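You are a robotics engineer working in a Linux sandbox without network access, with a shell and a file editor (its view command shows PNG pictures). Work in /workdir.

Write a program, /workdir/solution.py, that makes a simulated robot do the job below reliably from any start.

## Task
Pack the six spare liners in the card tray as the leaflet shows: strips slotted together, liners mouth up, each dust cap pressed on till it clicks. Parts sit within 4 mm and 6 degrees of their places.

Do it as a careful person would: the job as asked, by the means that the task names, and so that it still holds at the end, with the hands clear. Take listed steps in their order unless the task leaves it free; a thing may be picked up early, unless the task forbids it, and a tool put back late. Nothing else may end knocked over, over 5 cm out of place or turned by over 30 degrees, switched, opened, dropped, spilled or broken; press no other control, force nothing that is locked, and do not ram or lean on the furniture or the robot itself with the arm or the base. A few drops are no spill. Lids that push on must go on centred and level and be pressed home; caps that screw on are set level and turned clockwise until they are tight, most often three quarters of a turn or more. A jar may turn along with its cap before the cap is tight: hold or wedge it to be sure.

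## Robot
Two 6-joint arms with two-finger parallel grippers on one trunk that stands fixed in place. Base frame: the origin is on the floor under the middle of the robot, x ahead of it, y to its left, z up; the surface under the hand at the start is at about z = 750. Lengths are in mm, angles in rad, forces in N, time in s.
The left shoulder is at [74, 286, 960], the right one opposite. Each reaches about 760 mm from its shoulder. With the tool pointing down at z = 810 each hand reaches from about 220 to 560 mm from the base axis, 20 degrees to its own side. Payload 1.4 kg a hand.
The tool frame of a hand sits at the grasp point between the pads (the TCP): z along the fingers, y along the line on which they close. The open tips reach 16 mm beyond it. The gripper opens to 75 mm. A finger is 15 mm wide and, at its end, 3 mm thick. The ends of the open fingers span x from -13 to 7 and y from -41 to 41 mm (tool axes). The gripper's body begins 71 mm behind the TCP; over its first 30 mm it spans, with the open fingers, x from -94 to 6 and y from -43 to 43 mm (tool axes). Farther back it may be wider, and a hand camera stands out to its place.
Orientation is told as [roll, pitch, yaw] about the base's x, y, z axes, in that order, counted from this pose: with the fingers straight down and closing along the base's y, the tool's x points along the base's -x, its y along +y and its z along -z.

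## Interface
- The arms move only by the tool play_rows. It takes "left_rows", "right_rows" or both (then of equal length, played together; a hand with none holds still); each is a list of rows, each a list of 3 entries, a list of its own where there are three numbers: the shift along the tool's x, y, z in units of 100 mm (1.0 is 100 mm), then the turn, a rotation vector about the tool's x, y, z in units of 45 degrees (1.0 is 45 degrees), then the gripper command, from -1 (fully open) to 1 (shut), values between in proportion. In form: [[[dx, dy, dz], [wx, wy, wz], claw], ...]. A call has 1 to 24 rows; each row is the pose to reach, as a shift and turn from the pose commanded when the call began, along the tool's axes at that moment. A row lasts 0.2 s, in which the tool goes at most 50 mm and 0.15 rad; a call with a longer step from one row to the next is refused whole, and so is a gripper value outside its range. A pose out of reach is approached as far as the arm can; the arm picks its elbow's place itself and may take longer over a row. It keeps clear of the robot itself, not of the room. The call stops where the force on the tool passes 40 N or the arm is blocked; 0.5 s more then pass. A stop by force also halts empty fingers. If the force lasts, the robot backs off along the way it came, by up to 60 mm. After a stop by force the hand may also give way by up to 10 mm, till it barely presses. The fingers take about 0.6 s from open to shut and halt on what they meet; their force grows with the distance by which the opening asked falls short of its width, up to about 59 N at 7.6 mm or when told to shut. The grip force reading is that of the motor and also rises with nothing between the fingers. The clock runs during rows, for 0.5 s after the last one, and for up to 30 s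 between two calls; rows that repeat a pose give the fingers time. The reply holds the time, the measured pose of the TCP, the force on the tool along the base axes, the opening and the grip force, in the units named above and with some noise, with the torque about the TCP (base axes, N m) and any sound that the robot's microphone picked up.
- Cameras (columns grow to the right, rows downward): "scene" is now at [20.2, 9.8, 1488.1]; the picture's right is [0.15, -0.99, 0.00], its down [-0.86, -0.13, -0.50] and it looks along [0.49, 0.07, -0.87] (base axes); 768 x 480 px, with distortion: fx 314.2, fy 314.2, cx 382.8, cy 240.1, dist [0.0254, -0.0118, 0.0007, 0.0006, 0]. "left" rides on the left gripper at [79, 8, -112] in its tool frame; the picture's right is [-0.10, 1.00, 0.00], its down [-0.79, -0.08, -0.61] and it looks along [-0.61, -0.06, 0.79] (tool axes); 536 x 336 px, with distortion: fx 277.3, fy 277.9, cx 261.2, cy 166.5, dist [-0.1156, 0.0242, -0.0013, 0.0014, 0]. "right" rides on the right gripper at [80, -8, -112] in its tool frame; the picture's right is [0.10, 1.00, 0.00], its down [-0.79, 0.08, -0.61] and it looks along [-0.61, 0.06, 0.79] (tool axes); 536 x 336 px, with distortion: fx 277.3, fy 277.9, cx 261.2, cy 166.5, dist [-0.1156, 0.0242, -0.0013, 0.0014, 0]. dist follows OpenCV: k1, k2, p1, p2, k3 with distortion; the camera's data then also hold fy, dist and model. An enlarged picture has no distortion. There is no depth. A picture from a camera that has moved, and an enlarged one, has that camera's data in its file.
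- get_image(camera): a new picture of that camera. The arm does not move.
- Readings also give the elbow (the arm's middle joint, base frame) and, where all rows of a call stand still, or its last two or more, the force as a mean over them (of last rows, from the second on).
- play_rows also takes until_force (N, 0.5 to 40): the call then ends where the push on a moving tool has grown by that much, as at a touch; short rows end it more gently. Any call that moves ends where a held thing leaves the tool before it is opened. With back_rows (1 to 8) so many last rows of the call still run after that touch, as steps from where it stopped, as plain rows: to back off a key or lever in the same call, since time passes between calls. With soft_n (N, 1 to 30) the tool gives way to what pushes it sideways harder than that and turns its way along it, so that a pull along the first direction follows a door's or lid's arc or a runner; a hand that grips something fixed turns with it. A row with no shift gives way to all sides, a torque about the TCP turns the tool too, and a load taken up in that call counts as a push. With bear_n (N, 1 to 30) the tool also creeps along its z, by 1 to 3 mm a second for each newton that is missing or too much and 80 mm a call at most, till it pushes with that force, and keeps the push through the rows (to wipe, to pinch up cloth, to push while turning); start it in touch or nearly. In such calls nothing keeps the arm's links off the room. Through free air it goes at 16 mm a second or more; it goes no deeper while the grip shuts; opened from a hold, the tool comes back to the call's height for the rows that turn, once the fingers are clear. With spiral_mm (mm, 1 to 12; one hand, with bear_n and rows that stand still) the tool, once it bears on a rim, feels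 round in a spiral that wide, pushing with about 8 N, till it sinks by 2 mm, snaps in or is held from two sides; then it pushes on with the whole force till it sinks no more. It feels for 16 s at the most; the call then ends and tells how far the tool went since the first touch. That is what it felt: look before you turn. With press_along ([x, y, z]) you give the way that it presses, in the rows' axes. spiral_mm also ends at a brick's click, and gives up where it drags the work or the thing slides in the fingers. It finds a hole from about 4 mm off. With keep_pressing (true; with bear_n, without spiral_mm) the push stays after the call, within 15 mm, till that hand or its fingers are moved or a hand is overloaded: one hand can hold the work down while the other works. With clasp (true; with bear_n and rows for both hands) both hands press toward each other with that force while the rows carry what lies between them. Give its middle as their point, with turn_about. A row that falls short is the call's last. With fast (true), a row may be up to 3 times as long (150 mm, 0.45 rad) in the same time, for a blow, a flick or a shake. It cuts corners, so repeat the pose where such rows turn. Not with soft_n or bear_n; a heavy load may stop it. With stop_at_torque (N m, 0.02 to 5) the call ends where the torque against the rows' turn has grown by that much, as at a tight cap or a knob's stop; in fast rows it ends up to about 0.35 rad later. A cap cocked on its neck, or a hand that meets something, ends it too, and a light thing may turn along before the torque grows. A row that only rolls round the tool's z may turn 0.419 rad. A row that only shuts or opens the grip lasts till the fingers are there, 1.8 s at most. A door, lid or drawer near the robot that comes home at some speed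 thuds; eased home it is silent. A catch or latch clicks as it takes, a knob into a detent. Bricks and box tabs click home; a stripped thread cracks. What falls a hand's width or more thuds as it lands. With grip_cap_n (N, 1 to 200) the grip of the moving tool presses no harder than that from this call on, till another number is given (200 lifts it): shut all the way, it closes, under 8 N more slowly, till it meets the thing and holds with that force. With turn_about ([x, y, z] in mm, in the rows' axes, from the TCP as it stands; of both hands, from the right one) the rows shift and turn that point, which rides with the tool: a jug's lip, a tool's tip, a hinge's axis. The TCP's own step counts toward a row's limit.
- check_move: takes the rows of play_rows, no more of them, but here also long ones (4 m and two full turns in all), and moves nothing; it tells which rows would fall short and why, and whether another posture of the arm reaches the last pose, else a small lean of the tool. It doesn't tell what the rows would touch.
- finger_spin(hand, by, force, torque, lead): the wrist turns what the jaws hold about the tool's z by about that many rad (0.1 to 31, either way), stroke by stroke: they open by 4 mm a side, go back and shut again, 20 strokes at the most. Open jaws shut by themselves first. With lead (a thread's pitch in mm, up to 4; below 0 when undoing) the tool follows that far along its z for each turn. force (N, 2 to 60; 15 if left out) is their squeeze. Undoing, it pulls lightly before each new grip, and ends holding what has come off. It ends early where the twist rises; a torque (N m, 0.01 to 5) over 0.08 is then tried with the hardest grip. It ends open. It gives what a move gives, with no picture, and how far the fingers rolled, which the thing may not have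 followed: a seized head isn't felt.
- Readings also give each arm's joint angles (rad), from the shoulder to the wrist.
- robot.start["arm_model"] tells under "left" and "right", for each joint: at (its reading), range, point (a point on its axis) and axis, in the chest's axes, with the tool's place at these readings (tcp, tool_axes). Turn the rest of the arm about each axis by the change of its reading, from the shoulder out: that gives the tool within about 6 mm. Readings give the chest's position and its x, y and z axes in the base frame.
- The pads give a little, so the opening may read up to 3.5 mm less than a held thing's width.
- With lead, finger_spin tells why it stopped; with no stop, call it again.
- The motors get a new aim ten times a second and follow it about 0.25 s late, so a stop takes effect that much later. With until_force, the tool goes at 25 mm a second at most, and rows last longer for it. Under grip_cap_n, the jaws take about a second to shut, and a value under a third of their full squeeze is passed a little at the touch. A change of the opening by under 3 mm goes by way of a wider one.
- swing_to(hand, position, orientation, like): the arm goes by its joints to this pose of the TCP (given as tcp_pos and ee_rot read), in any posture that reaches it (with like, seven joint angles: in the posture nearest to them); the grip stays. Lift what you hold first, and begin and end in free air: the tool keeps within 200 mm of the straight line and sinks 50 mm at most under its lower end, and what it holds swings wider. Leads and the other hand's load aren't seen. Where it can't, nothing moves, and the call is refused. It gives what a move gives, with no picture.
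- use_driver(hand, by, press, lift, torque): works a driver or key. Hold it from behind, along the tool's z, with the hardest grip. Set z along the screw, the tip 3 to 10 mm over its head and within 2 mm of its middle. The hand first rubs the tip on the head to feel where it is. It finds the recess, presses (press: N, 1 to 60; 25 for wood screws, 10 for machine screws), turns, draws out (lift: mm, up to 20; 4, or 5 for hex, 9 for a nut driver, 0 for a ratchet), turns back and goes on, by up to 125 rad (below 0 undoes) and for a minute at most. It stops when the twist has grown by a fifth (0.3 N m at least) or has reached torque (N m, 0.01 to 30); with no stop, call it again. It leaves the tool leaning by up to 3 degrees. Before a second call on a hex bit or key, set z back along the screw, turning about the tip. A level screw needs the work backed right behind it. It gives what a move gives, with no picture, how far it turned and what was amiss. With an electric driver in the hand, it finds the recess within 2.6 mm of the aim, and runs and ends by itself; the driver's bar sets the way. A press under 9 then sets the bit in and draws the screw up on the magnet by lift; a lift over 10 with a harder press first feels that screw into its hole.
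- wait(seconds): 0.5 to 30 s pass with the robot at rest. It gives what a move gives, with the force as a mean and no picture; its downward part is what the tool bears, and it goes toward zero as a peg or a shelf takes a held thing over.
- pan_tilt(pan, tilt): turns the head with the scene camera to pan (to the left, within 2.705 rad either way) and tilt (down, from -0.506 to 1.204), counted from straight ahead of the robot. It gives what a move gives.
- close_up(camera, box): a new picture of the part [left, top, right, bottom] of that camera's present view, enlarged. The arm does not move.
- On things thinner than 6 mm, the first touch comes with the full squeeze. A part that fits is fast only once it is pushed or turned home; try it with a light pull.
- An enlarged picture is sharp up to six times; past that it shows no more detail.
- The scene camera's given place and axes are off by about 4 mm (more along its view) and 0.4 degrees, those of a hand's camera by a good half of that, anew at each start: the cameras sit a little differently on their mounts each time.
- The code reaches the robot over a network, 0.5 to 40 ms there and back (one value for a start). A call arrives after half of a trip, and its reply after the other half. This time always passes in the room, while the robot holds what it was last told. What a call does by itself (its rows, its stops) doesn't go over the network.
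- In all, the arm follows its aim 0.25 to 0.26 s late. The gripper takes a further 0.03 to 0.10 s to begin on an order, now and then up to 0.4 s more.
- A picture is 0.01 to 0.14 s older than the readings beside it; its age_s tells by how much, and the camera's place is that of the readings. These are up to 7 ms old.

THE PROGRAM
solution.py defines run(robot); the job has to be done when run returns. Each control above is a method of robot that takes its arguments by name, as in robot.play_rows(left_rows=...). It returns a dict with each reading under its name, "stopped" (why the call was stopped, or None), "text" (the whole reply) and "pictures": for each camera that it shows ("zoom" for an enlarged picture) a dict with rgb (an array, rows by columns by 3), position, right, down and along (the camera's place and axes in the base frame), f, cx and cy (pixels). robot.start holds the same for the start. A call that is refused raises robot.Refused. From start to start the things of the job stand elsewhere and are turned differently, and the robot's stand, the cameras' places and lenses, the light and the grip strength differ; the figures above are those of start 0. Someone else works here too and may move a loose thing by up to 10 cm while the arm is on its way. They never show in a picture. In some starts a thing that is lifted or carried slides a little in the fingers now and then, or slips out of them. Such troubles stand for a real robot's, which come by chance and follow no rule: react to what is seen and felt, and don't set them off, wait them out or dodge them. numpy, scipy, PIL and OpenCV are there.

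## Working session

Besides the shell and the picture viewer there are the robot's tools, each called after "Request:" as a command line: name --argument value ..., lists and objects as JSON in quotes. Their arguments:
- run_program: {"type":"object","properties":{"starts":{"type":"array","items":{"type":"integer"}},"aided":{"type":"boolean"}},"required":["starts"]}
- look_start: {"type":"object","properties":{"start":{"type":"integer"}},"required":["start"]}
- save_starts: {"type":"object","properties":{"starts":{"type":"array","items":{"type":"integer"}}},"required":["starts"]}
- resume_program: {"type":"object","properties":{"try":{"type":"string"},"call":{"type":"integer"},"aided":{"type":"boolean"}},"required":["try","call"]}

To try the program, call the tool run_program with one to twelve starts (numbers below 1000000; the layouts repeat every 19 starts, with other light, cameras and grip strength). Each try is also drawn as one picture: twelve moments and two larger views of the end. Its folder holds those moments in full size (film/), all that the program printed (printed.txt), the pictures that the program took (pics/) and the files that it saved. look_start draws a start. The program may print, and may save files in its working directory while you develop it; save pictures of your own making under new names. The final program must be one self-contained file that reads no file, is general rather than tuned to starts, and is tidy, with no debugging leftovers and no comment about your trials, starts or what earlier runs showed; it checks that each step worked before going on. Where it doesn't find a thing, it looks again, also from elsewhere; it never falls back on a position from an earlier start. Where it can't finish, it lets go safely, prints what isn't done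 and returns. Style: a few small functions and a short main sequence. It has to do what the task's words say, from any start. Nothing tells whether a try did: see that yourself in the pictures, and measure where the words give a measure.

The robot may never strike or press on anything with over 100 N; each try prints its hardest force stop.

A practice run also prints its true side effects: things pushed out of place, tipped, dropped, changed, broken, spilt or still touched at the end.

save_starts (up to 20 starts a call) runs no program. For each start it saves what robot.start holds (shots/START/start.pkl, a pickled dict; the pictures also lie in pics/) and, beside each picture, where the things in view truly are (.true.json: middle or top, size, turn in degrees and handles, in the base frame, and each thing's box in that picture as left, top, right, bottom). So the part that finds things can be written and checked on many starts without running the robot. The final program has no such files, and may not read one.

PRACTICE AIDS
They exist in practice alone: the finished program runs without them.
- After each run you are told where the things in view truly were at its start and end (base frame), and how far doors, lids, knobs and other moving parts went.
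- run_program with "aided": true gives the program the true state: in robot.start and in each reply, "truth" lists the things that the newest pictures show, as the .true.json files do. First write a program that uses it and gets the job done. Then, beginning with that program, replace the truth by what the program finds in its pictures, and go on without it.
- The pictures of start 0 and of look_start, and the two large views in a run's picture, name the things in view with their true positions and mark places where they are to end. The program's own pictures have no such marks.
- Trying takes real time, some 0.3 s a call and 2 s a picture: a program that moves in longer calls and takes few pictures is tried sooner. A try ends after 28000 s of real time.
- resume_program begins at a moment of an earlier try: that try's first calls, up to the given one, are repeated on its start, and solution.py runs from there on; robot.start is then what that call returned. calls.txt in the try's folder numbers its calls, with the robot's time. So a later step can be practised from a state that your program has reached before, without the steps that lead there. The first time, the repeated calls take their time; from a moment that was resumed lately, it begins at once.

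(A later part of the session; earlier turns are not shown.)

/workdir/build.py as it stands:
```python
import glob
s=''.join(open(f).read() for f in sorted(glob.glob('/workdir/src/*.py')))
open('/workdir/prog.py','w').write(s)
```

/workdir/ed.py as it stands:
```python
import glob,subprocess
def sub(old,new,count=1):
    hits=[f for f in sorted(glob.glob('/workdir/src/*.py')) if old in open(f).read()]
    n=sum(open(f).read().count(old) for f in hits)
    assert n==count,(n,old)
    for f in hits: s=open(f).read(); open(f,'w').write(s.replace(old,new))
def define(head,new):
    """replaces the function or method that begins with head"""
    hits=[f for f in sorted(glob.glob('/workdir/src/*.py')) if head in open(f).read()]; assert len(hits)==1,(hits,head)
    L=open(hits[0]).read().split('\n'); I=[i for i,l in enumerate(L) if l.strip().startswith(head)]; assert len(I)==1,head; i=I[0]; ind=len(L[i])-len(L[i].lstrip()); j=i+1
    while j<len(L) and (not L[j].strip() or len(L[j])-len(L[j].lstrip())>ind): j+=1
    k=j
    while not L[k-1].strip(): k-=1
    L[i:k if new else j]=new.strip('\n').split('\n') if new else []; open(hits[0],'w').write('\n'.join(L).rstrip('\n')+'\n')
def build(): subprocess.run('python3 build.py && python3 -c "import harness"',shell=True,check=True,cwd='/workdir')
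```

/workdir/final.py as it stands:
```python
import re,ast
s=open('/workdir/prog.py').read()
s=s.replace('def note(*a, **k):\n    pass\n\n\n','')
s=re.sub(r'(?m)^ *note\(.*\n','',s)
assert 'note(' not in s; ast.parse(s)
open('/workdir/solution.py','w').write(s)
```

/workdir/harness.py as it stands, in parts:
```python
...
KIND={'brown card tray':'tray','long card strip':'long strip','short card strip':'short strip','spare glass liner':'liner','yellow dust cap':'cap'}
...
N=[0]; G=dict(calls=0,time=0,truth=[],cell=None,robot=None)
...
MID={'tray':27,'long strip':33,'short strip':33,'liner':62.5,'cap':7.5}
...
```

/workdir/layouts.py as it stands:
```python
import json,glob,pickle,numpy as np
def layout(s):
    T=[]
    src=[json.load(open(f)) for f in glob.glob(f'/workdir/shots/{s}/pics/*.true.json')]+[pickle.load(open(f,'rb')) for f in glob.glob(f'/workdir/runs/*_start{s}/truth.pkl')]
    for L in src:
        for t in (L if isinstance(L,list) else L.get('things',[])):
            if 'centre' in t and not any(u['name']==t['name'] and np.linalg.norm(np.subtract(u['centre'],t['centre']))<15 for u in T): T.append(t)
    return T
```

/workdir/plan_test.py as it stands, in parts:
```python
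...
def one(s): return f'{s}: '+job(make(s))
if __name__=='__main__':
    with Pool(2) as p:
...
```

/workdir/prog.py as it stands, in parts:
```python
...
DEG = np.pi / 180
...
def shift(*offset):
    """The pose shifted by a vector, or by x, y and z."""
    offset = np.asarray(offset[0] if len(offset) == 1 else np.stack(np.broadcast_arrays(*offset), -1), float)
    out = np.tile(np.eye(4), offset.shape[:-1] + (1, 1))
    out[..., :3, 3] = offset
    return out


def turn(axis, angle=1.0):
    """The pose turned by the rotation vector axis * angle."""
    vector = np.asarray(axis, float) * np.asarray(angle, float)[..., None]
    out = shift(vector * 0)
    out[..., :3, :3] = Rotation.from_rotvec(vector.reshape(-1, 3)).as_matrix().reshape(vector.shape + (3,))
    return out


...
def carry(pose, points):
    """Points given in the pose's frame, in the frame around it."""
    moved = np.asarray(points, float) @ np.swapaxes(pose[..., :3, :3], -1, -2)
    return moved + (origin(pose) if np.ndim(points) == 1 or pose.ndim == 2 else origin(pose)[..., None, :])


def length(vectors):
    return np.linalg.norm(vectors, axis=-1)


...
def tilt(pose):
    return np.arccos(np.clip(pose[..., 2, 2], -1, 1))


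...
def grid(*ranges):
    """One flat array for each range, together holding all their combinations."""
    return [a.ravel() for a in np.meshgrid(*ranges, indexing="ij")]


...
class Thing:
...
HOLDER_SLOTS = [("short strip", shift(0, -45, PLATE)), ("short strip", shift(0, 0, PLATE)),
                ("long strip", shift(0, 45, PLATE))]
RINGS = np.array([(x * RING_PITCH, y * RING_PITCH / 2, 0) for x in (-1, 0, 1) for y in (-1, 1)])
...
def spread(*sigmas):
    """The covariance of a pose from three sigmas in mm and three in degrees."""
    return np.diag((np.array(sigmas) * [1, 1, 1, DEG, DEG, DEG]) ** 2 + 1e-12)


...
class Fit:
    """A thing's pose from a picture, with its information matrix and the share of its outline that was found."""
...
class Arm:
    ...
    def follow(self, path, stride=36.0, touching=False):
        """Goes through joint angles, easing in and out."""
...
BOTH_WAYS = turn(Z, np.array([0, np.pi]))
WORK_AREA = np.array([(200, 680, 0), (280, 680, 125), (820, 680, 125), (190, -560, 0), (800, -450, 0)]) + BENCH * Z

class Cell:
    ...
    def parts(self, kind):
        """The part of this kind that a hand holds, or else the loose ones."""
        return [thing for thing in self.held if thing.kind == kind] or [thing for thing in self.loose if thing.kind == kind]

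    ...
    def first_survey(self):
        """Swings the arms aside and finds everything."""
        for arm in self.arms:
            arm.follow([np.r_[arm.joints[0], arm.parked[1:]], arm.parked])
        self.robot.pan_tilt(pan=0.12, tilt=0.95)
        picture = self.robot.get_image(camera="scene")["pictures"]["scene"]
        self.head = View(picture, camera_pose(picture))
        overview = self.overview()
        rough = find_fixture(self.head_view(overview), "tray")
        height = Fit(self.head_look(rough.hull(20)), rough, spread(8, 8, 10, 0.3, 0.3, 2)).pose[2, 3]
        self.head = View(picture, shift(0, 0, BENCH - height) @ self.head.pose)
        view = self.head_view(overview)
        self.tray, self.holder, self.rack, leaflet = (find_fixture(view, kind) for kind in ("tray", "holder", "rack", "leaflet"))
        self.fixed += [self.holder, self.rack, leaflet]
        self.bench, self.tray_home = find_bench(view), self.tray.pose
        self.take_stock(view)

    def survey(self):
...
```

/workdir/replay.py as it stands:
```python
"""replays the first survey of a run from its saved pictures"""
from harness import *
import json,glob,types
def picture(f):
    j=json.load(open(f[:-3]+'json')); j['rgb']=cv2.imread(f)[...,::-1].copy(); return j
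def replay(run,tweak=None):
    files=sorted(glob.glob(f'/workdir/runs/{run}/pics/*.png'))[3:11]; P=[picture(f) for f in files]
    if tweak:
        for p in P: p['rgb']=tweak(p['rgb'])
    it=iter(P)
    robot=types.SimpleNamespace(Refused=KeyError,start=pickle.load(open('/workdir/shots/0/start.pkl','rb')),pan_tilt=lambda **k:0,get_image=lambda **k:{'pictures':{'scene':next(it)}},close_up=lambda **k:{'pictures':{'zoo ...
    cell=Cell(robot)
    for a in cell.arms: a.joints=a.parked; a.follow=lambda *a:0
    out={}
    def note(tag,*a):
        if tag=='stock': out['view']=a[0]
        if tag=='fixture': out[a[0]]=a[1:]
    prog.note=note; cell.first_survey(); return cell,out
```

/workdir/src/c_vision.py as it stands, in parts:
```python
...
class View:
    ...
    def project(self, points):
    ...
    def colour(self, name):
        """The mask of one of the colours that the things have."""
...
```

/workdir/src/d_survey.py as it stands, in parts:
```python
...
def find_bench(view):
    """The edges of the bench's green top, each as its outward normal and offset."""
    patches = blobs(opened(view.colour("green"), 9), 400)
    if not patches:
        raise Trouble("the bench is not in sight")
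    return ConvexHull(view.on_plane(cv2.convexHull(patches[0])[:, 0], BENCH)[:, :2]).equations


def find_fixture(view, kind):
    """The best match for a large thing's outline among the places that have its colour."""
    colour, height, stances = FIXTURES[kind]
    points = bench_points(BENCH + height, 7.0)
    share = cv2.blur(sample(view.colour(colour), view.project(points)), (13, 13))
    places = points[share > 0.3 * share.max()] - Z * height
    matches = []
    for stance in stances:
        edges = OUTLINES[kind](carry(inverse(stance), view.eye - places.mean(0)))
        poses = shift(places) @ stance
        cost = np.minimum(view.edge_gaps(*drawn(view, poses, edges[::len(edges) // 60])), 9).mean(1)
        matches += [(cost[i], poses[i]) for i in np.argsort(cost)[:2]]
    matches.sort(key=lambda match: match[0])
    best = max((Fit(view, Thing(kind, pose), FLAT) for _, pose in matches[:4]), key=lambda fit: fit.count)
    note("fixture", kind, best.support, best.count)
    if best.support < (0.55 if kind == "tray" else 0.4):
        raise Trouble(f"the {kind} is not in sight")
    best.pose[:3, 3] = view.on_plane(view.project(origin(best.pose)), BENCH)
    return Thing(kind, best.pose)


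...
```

View /workdir/v/m3.png

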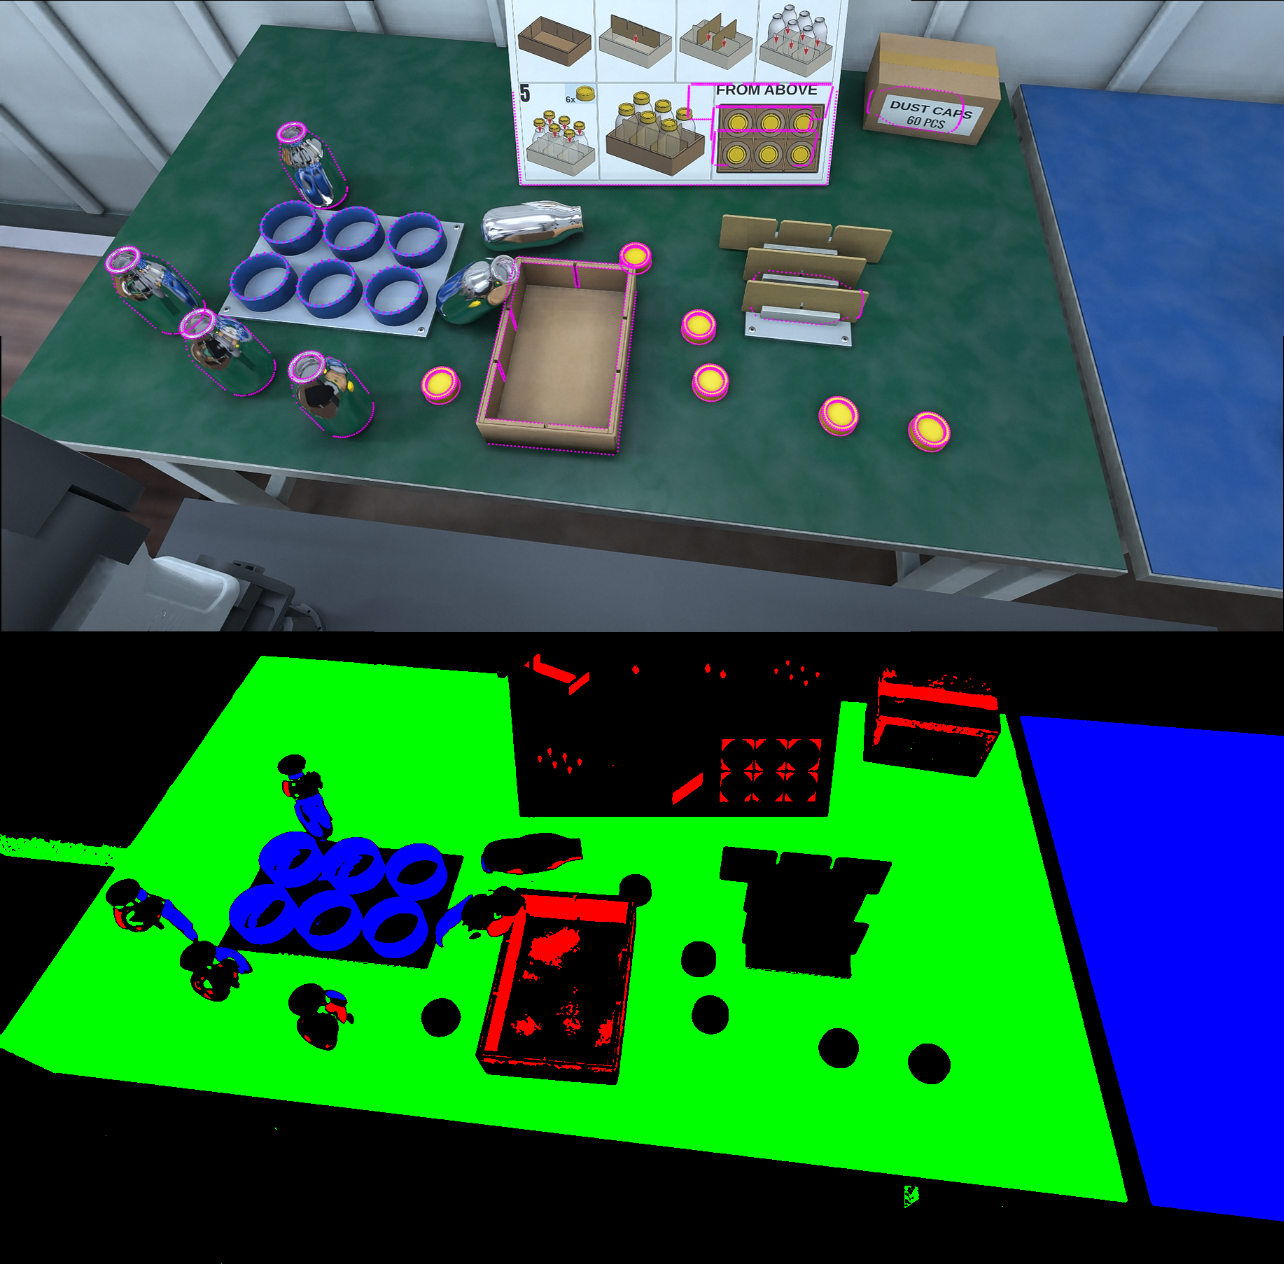

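```bash
cd /workdir && sed -n 1,22p src/c_vision.py; grep -n 'colour(' src/*.py | cut -c1-120; cat > t.py <<'EOF'
from replay import *
from multiprocessing import Pool
def one(run):
    cell,o=replay(run); v=o['view']; S=v.smooth+6
    H=cell.holder.pose if '200' not in run else shift(512,-115,750)@turn(Z,-90*DEG)
    def at(P): 
        p=v.project(P).round().astype(int); p=p[(p>=0).all(1)&(p<S.shape[1::-1]).all(1)]; return S[p[:,1],p[:,0]]
    g=lambda *a: np.stack(grid(*a),-1)
    strips=np.vstack([at(carry(H@slot,g(np.r_[-60:-40:3,-20:-8:3,10:22:3,42:60:3],[0],np.arange(35,60,4)))) for k,slot in HOLDER_SLOTS])
    tray=at(carry(cell.tray.pose,g(np.arange(-90,91,8),np.arange(-60,61,8),[40])))
    leaf=at(carry(cell.fixed[-1].pose,g([0],np.arange(-200,201,4),np.arange(5,120,4)))); leaf=leaf[leaf.sum(1)>np.percentile(leaf.sum(1),70)]
    bench=S[v.colour('green')>0]
    ring=at(np.vstack([carry(cell.rack.pose,RINGS+[32.5*np.cos(a),32.5*np.sin(a),31]) for a in np.arange(0,6.2,.3)]))
    cap=np.vstack([at(carry(c.pose,g([-6,0,6],[-6,0,6],[10]))) for c in cell.parts('cap')])
    return run,{k:np.median(x,0) for k,x in dict(strips=strips,tray=tray,leaf=leaf,bench=bench,ring=ring,cap=cap).items()},{k:o[k] for k in o if k!='view'}
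if __name__=='__main__':
    runs=[os.path.basename(r) for r in sorted(glob.glob('runs/05[23568]_*'))]
    with Pool(2) as p: R=p.map(one,runs)
    pickle.dump(R,open('v/colours.pkl','wb'))
    for k in R[0][1]:
        A=np.array([r[1][k] for r in R]); B=np.array([r[1]['bench'] for r in R]); N=A/B*B.mean(0)
        f=lambda x:'%.2f %.2f %.2f'%(x.min(),np.median(x),x.max())
        print(k,'g',f(A[:,1]),'| r/g',f(A[:,0]/A[:,1]),'| g/b',f(A[:,1]/A[:,2]),'| r/b',f(A[:,0]/A[:,2]),'|| balanced r/g',f(N[:,0]/N[:,1]),'g/b',f(N[:,1]/N[:,2]))
    for k in R[0][2]: print(k,np.sort([r[2][k][0] for r in R])[:4].round(2).tolist())
EOF
time python3 t.py 2>&1 | tail -12
```

```text
# ---------------------------------------------------------------- pictures

EDGE_BINS = 16


class View:
    """A picture with the pose and the lens of its camera."""

    def __init__(self, picture, pose):
        self.rgb, self.pose, self.eye = picture["rgb"], pose, origin(pose)
        self.focal = np.array([picture["f"], picture.get("fy", picture["f"])])
        self.centre = np.array([picture["cx"], picture["cy"]])
        self.dist = np.array(picture.get("dist", np.zeros(5)), float)
        self.smooth = cv2.GaussianBlur(self.rgb.astype(np.float32), (0, 0), 1.0)
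        self.blind = np.zeros(self.rgb.shape[:2], np.uint8)
        self._edge_maps = None

    def project(self, points):
        local = (np.asarray(points, float) - self.eye) @ self.pose[:3, :3]
        depth = np.maximum(local[..., 2], 1.0)
src/c_vision.py:48:    def colour(self, name):
src/d_survey.py:53:    patches = blobs(opened(view.colour("green"), 9), 400)
src/d_survey.py:63:    share = cv2.blur(sample(view.colour(colour), view.project(points)), (13, 13))
src/d_survey.py:82:    mask = view.colour("yellow") * (1 - view.covered([thing for thing in known if thing.kind in ("lea
src/d_survey.py:102:    green, bench = view.colour("green"), 0 * view.blind
src/d_survey.py:130:    grey = cv2.blur(sample(view.colour("grey") * (1 - view.blind), view.project(tops)), (13, 13))
src/d_survey.py:170:    liners, grey = [], view.colour("grey")
src/d_survey.py:171:    for carton in blobs(opened(view.colour("brown"), 9), 6000):
strips g 78.26 93.76 141.05 | r/g 1.08 1.21 1.31 | g/b 1.35 1.47 1.60 | r/b 1.46 1.80 2.05 || balanced r/g 1.15 1.21 1.27 g/b 1.46 1.47 1.49
tray g 108.61 124.83 183.62 | r/g 1.13 1.27 1.38 | g/b 1.19 1.29 1.40 | r/b 1.34 1.65 1.86 || balanced r/g 1.20 1.27 1.32 g/b 1.28 1.29 1.31
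leaf g 188.71 217.91 260.53 | r/g 0.91 1.01 1.08 | g/b 0.94 1.01 1.08 | r/b 0.86 1.02 1.14 || balanced r/g 0.94 1.01 1.05 g/b 0.98 1.01 1.04
bench g 69.27 80.46 122.35 | r/g 0.50 0.55 0.61 | g/b 1.10 1.21 1.31 | r/b 0.55 0.67 0.78 || balanced r/g 0.55 0.55 0.55 g/b 1.21 1.21 1.21
ring g 88.45 105.32 155.84 | r/g 0.58 0.64 0.70 | g/b 0.58 0.62 0.67 | r/b 0.34 0.40 0.46 || balanced r/g 0.62 0.64 0.67 g/b 0.61 0.62 0.67
cap g 180.29 209.12 260.65 | r/g 1.00 1.16 1.26 | g/b 2.28 3.44 4.44 | r/b 2.29 4.00 5.38 || balanced r/g 0.97 1.17 1.24 g/b 2.21 3.43 4.49
tray [0.8, 0.82, 0.83, 0.83]
holder [0.58, 0.86, 0.87, 0.89]
rack [0.83, 0.84, 0.84, 0.86]
leaflet [0.88, 0.89, 0.89, 0.9]
real	8m45.238s
user	15m36.361s
sys	0m23.229s
```

```bash
cd /workdir && cat > t.py <<'EOF'
from ed import *
sub('EDGE_BINS = 16\n','EDGE_BINS = 16\nBENCH_GREEN = np.array([0.55, 1, 0.83], np.float32)\n')
define("def colour(self, name)", '''
    def colour(self, name):
        """The mask of one of the colours that the things have. The bench's green tells the camera's colour cast."""
        rgb = self.smooth + 6
        bench = rgb[rgb[..., 1] > np.maximum(1.35 * rgb[..., 0], 0.95 * rgb[..., 2])]
        cast = np.median(bench[::9], 0) / BENCH_GREEN if len(bench) > 5000 else np.ones(3)
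        r, g, b = np.moveaxis(rgb * cast[1] / cast, -1, 0)
        tests = {"green": lambda: (g > 1.16 * r) & (g > 0.93 * b),
                 "blue": lambda: (b > 1.5 * r) & (b > 1.2 * g),
                 "yellow": lambda: (g > 1.95 * b) & (r > 0.88 * g) & (r > 50),
                 "brown": lambda: (r > 1.07 * g) & (r > 1.35 * b) & (g < 2.1 * b),
                 "grey": lambda: (np.maximum(r, b) < 1.3 * g) & (g < 1.16 * r) & (g < 1.3 * b)}
        return tests[name]().astype(np.float32)
''')
sub('(0.55 if kind == "tray" else 0.4)','(0.55 if kind == "tray" else 0.65)')
sub('''        """Swings the arms aside and finds everything."""
        for arm in self.arms:
            arm.follow([np.r_[arm.joints[0], arm.parked[1:]], arm.parked])
        self.robot.pan_tilt(pan=0.12, tilt=0.95)
''','''        """Swings the arms aside and finds everything, with the head turned another way if something is not seen."""
        for arm in self.arms:
            arm.follow([np.r_[arm.joints[0], arm.parked[1:]], arm.parked])
        for pan, down in HEAD_TURNS[:-1]:
            with contextlib.suppress(*self.mishaps):
                return self.find_everything(pan, down)
        self.find_everything(*HEAD_TURNS[-1])

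    def find_everything(self, pan, down):
        self.robot.pan_tilt(pan=pan, tilt=down)
''')
sub('''        self.fixed += [self.holder, self.rack, leaflet]
        self.bench, self.tray_home = find_bench(view), self.tray.pose
''','''        self.bench, self.tray_home = find_bench(view), self.tray.pose
        self.fixed += [self.holder, self.rack, leaflet]
''')
sub('WORK_AREA = ','HEAD_TURNS = ((0.12, 0.95), (0.25, 0.85), (0.0, 1.05))\nWORK_AREA = ')
build()
EOF
python3 t.py; cat > colour_test.py <<'EOF'
from replay import *
from dev import layout
from multiprocessing import Pool
def one(job):
    run,gain=job
    try: cell,o=replay(run,lambda x:np.clip(x*np.array(gain),0,255).astype(np.uint8))
    except Exception as e: return f'{run} {gain} EXC {e!r}'
    T=[t for t in layout(int(run.split('start')[1])%19) if t['name'] in KIND]; found=cell.loose+[cell.tray]; out=[]
    mid=lambda t:carry(t.pose,MID[t.kind]*Z)
    for t in T:
        m=[f for f in found if f.kind==KIND[t['name']] and length(mid(f)-t['centre'])<40]
        if m: found.remove(min(m,key=lambda f:length(mid(f)-t['centre'])))
        else: out.append(f"miss {KIND[t['name']]}{t['centre'][:2]}t{t['tilt']}")
    out+=[f'extra {f.kind}{mid(f)[:2].round()}t{tilt(f.pose)/DEG:.0f}' for f in found]
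    return f'{run} {gain} '+' '.join(out) if out else ''
if __name__=='__main__':
    jobs=eval(sys.argv[1])
    with Pool(2) as p:
        for r in p.imap(one,jobs):
            if r: print(r,flush=True)
    print('done',len(jobs))
EOF
time OMP_NUM_THREADS=1 OPENBLAS_NUM_THREADS=1 timeout 575 python3 colour_test.py "[(os.path.basename(r),1) for r in sorted(glob.glob('runs/05[568]_*'))[::-1]]" 2>&1 | tail -20 | cut -c1-200
```

```text
058_start202 1 miss liner[700.0, 255.0]t90 extra liner[781. -54.]t0
done 34
real	6m5.266s
user	11m27.037s
sys	0m16.969s
```

```bash
cd /workdir && sed -n 109,182p src/d_survey.py; grep -n '"leaflet"' src/b_things.py | cut -c1-160; grep -n -A12 'def distance' src/b_things.py
```

```text
def liner_match(view, strange, poses):
    """How well liners at these poses explain a view. They are mirrors: only what reflects no bench stands out from it."""
    heights, angles = grid(np.r_[1, 3, 7, 12:125:8], np.arange(20) * np.pi / 10)
    radii, above = (np.interp(heights + rise, *PROFILES["liner"].T) for rise in (0, 0.1))
    out = np.stack([np.cos(angles + heights), np.sin(angles + heights), 0 * angles], -1)
    points, normals = out * radii[:, None] + Z * heights[:, None], unit(out - Z * 10 * (above - radii)[:, None])
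    eyes = carry(inverse(poses), view.eye)
    rays = unit(points - eyes[:, None])
    facing = np.maximum(-(rays * normals).sum(-1), 0)
    upward = ((rays + 2 * facing[..., None] * normals) * poses[:, None, 2, :3]).sum(-1) > 0
    seen = sample(strange, view.project(carry(poses, points)))
    area = (facing * radii / 7 * np.where(upward, np.minimum(seen, 2 * seen), 0.6 * np.maximum(seen, 0))).mean(1)
    pixels, across, signed = drawn(view, poses, np.concatenate([lip_outline(eyes), flank_outline(eyes)], 1))
    gaps = view.edge_gaps(pixels, across, signed) * (length(eyes) / view.focal[0])[:, None]
    found = np.maximum(1 - gaps / 2.5, 0) * sample(1 - view.blind, pixels)
    return area + 0.2 * found[:, :72].mean(1) + 0.8 * found[:, 72:].mean(1)


def find_upright_liners(view, known):
    """The standing liners, found by their lips."""
    tops = bench_points(BENCH + LINER_HEIGHT, 2.0)
    grey = cv2.blur(sample(view.colour("grey") * (1 - view.blind), view.project(tops)), (13, 13))
    places = tops[(grey > 0.35) & within_reach(tops)] - Z * LINER_HEIGHT
    rims = np.vstack([circle(radius, LINER_HEIGHT - 2, 0, 14) for radius in (17, 12.5)])
    cost = np.minimum(view.edge_gaps(*drawn(view, shift(places), rims)), 5).mean(1)
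    places, strange, liners = places[np.argsort(cost)], strangeness(view, known), []
    for _ in range(14):
        if len(places):
            fit = Fit(view, Thing("liner", shift(places[0])), spread(1.5, 1.5, 0.1, 0.1, 0.1, 0), outline=lip_outline)
            if fit.support > 0.6 and liner_match(view, strange, fit.pose[None]) > 0.45:
                liners.append(Thing("liner", levelled(fit.pose, BENCH)))
                note("up", liner_match(view, strange, fit.pose[None])[0])
            places = places[length(places - places[0]) > 54]
    return liners


def resting(x, y, bearing, lean):
    """The pose of a liner that touches the bench, from the place of its middle and the way it leans."""
    heights, radii = PROFILES["liner"].T
    rise = (np.multiply.outer(np.cos(lean), LINER_HEIGHT / 2 - heights) + np.multiply.outer(np.sin(lean), radii)).max(-1)
    return shift(x, y, BENCH + rise) @ turn(Z, bearing) @ turn(Y, lean) @ shift(0, 0, -LINER_HEIGHT / 2)


def fit_fallen_liner(views, known, place):
    """The lying or leaning pose near a place that best explains the views, and how well it does."""
    random = np.random.default_rng(0)
    strange, spheres = [strangeness(view, known) for view in views], Thing("liner", np.eye(4)).spheres()
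    tries = random.uniform([-45, -45, -np.pi, 0.3], [45, 45, np.pi, 2.4], (5000, 4)) + np.r_[place[:2], 0, 0]
    for width in 0.75 ** np.arange(9):
        tries[:, 3] = np.clip(tries[:, 3], 0, np.pi / 2)
        poses = resting(*tries.T)
        room = room_around(carry(poses, spheres[:, :3])[:, :, None], spheres[:, 3:], known)
        scores = np.mean([liner_match(view, odd, poses) for view, odd in zip(views, strange)], 0)
        scores += np.minimum(room.min(1) + 6, 0) / 30 + np.where(tries[:, 3] == np.pi / 2, 0.05, -np.maximum(room[:, 2:].min(1) - 25, 0) / 60)
        best = tries[np.argsort(-scores)[:40]]
        tries = np.vstack([best, np.repeat(best, 20, 0) + random.normal(size=(800, 4)) * [7, 7, 0.2, 0.2] * width])
    return resting(*best[0]), scores.max()


def find_fallen_liners(view, known, count):
    """Up to so many lying or leaning liners, where something unknown hides the bench."""
    liners, grey = [], view.colour("grey")
    for carton in blobs(opened(view.colour("brown"), 9), 6000):
        cv2.fillConvexPoly(grey, cv2.convexHull(carton), 0)
    for _ in range(count):
        patches = blobs(opened(strangeness(view, known + liners), 15) > 0, 500)
        places = [view.on_plane(pixels.mean(0), BENCH + 40) for pixels in patches if sample(grey, pixels).mean() > 0.3]
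        fits = [fit_fallen_liner([view], known + liners, place) for place in [p for p in places if within_reach(p)][:3]]
        pose, score = max(fits, key=lambda fit: fit[1], default=(None, 0))
        note("fallen", *[(f[1],*f[0][:2,3].round()) for f in fits])
        if score < 0.7:
            break
        liners.append(Thing("liner", pose))
    return liners
25:    "leaflet": [((0, -210, 0), (40, 210, 300))],
213:OUTLINES = {"tray": tray_outline, "holder": holder_outline, "rack": rack_outline, "leaflet": leaflet_outline,
39:    def distance(self, points):
40-        """How far points are from its surface; below zero inside."""
41-        local = carry(inverse(self.pose), points)
42-        if self.kind in PROFILES:
43-            heights, radii = PROFILES[self.kind].T
44-            sideways = np.hypot(local[..., 0], local[..., 1]) - np.interp(local[..., 2], heights, radii)
45-            gaps = [np.stack([sideways, np.abs(local[..., 2] - heights[-1] / 2) - heights[-1] / 2], -1)]
46-        else:
47-            gaps = [np.maximum(low - local, local - high) for low, high in np.array(BOXES[self.kind])]
48-        return np.min([length(np.maximum(gap, 0)) + np.minimum(gap.max(-1), 0) for gap in gaps], 0)
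49-
50-    def spheres(self):
51-        """Its rough shape as spheres (x, y, z, radius)."""
```

```bash
cd /workdir && cat > t.py <<'EOF'
from ed import *
sub('''    for _ in range(14):
        if len(places):
            fit = Fit(view, Thing("liner", shift(places[0])), spread(1.5, 1.5, 0.1, 0.1, 0.1, 0), outline=lip_outline)
''','''    leaflets = [thing for thing in known if thing.kind == "leaflet"]       # its printed liners seem to stand behind it
    for _ in range(14):
        if len(places):
            fit = Fit(view, Thing("liner", shift(places[0])), spread(1.5, 1.5, 0.1, 0.1, 0.1, 0), leaflets, lip_outline)
''')
build()
EOF
python3 t.py; time OMP_NUM_THREADS=1 OPENBLAS_NUM_THREADS=1 timeout 575 python3 colour_test.py "[('058_start202',1)]+[(os.path.basename(r),[(1.0,1.15,1.25),(.95,.85,.76),(1.1,1.,1.1),(1.15,1.25,1.15)][i%4]) for i,r in enumerate(sorted(glob.glob('runs/05[568]_*'))[::-1])]" 2>&1 | tail -20 | cut -c1-200
```

```text
done 35
real	6m48.970s
user	12m32.685s
sys	0m16.796s
```

```bash
cd /workdir && python3 final.py && cp -r src bak/src_059 && cp solution.py bak/solution_059.py && python3 -c "import solution" && grep -c 'note(' solution.py
```

```text
0
```

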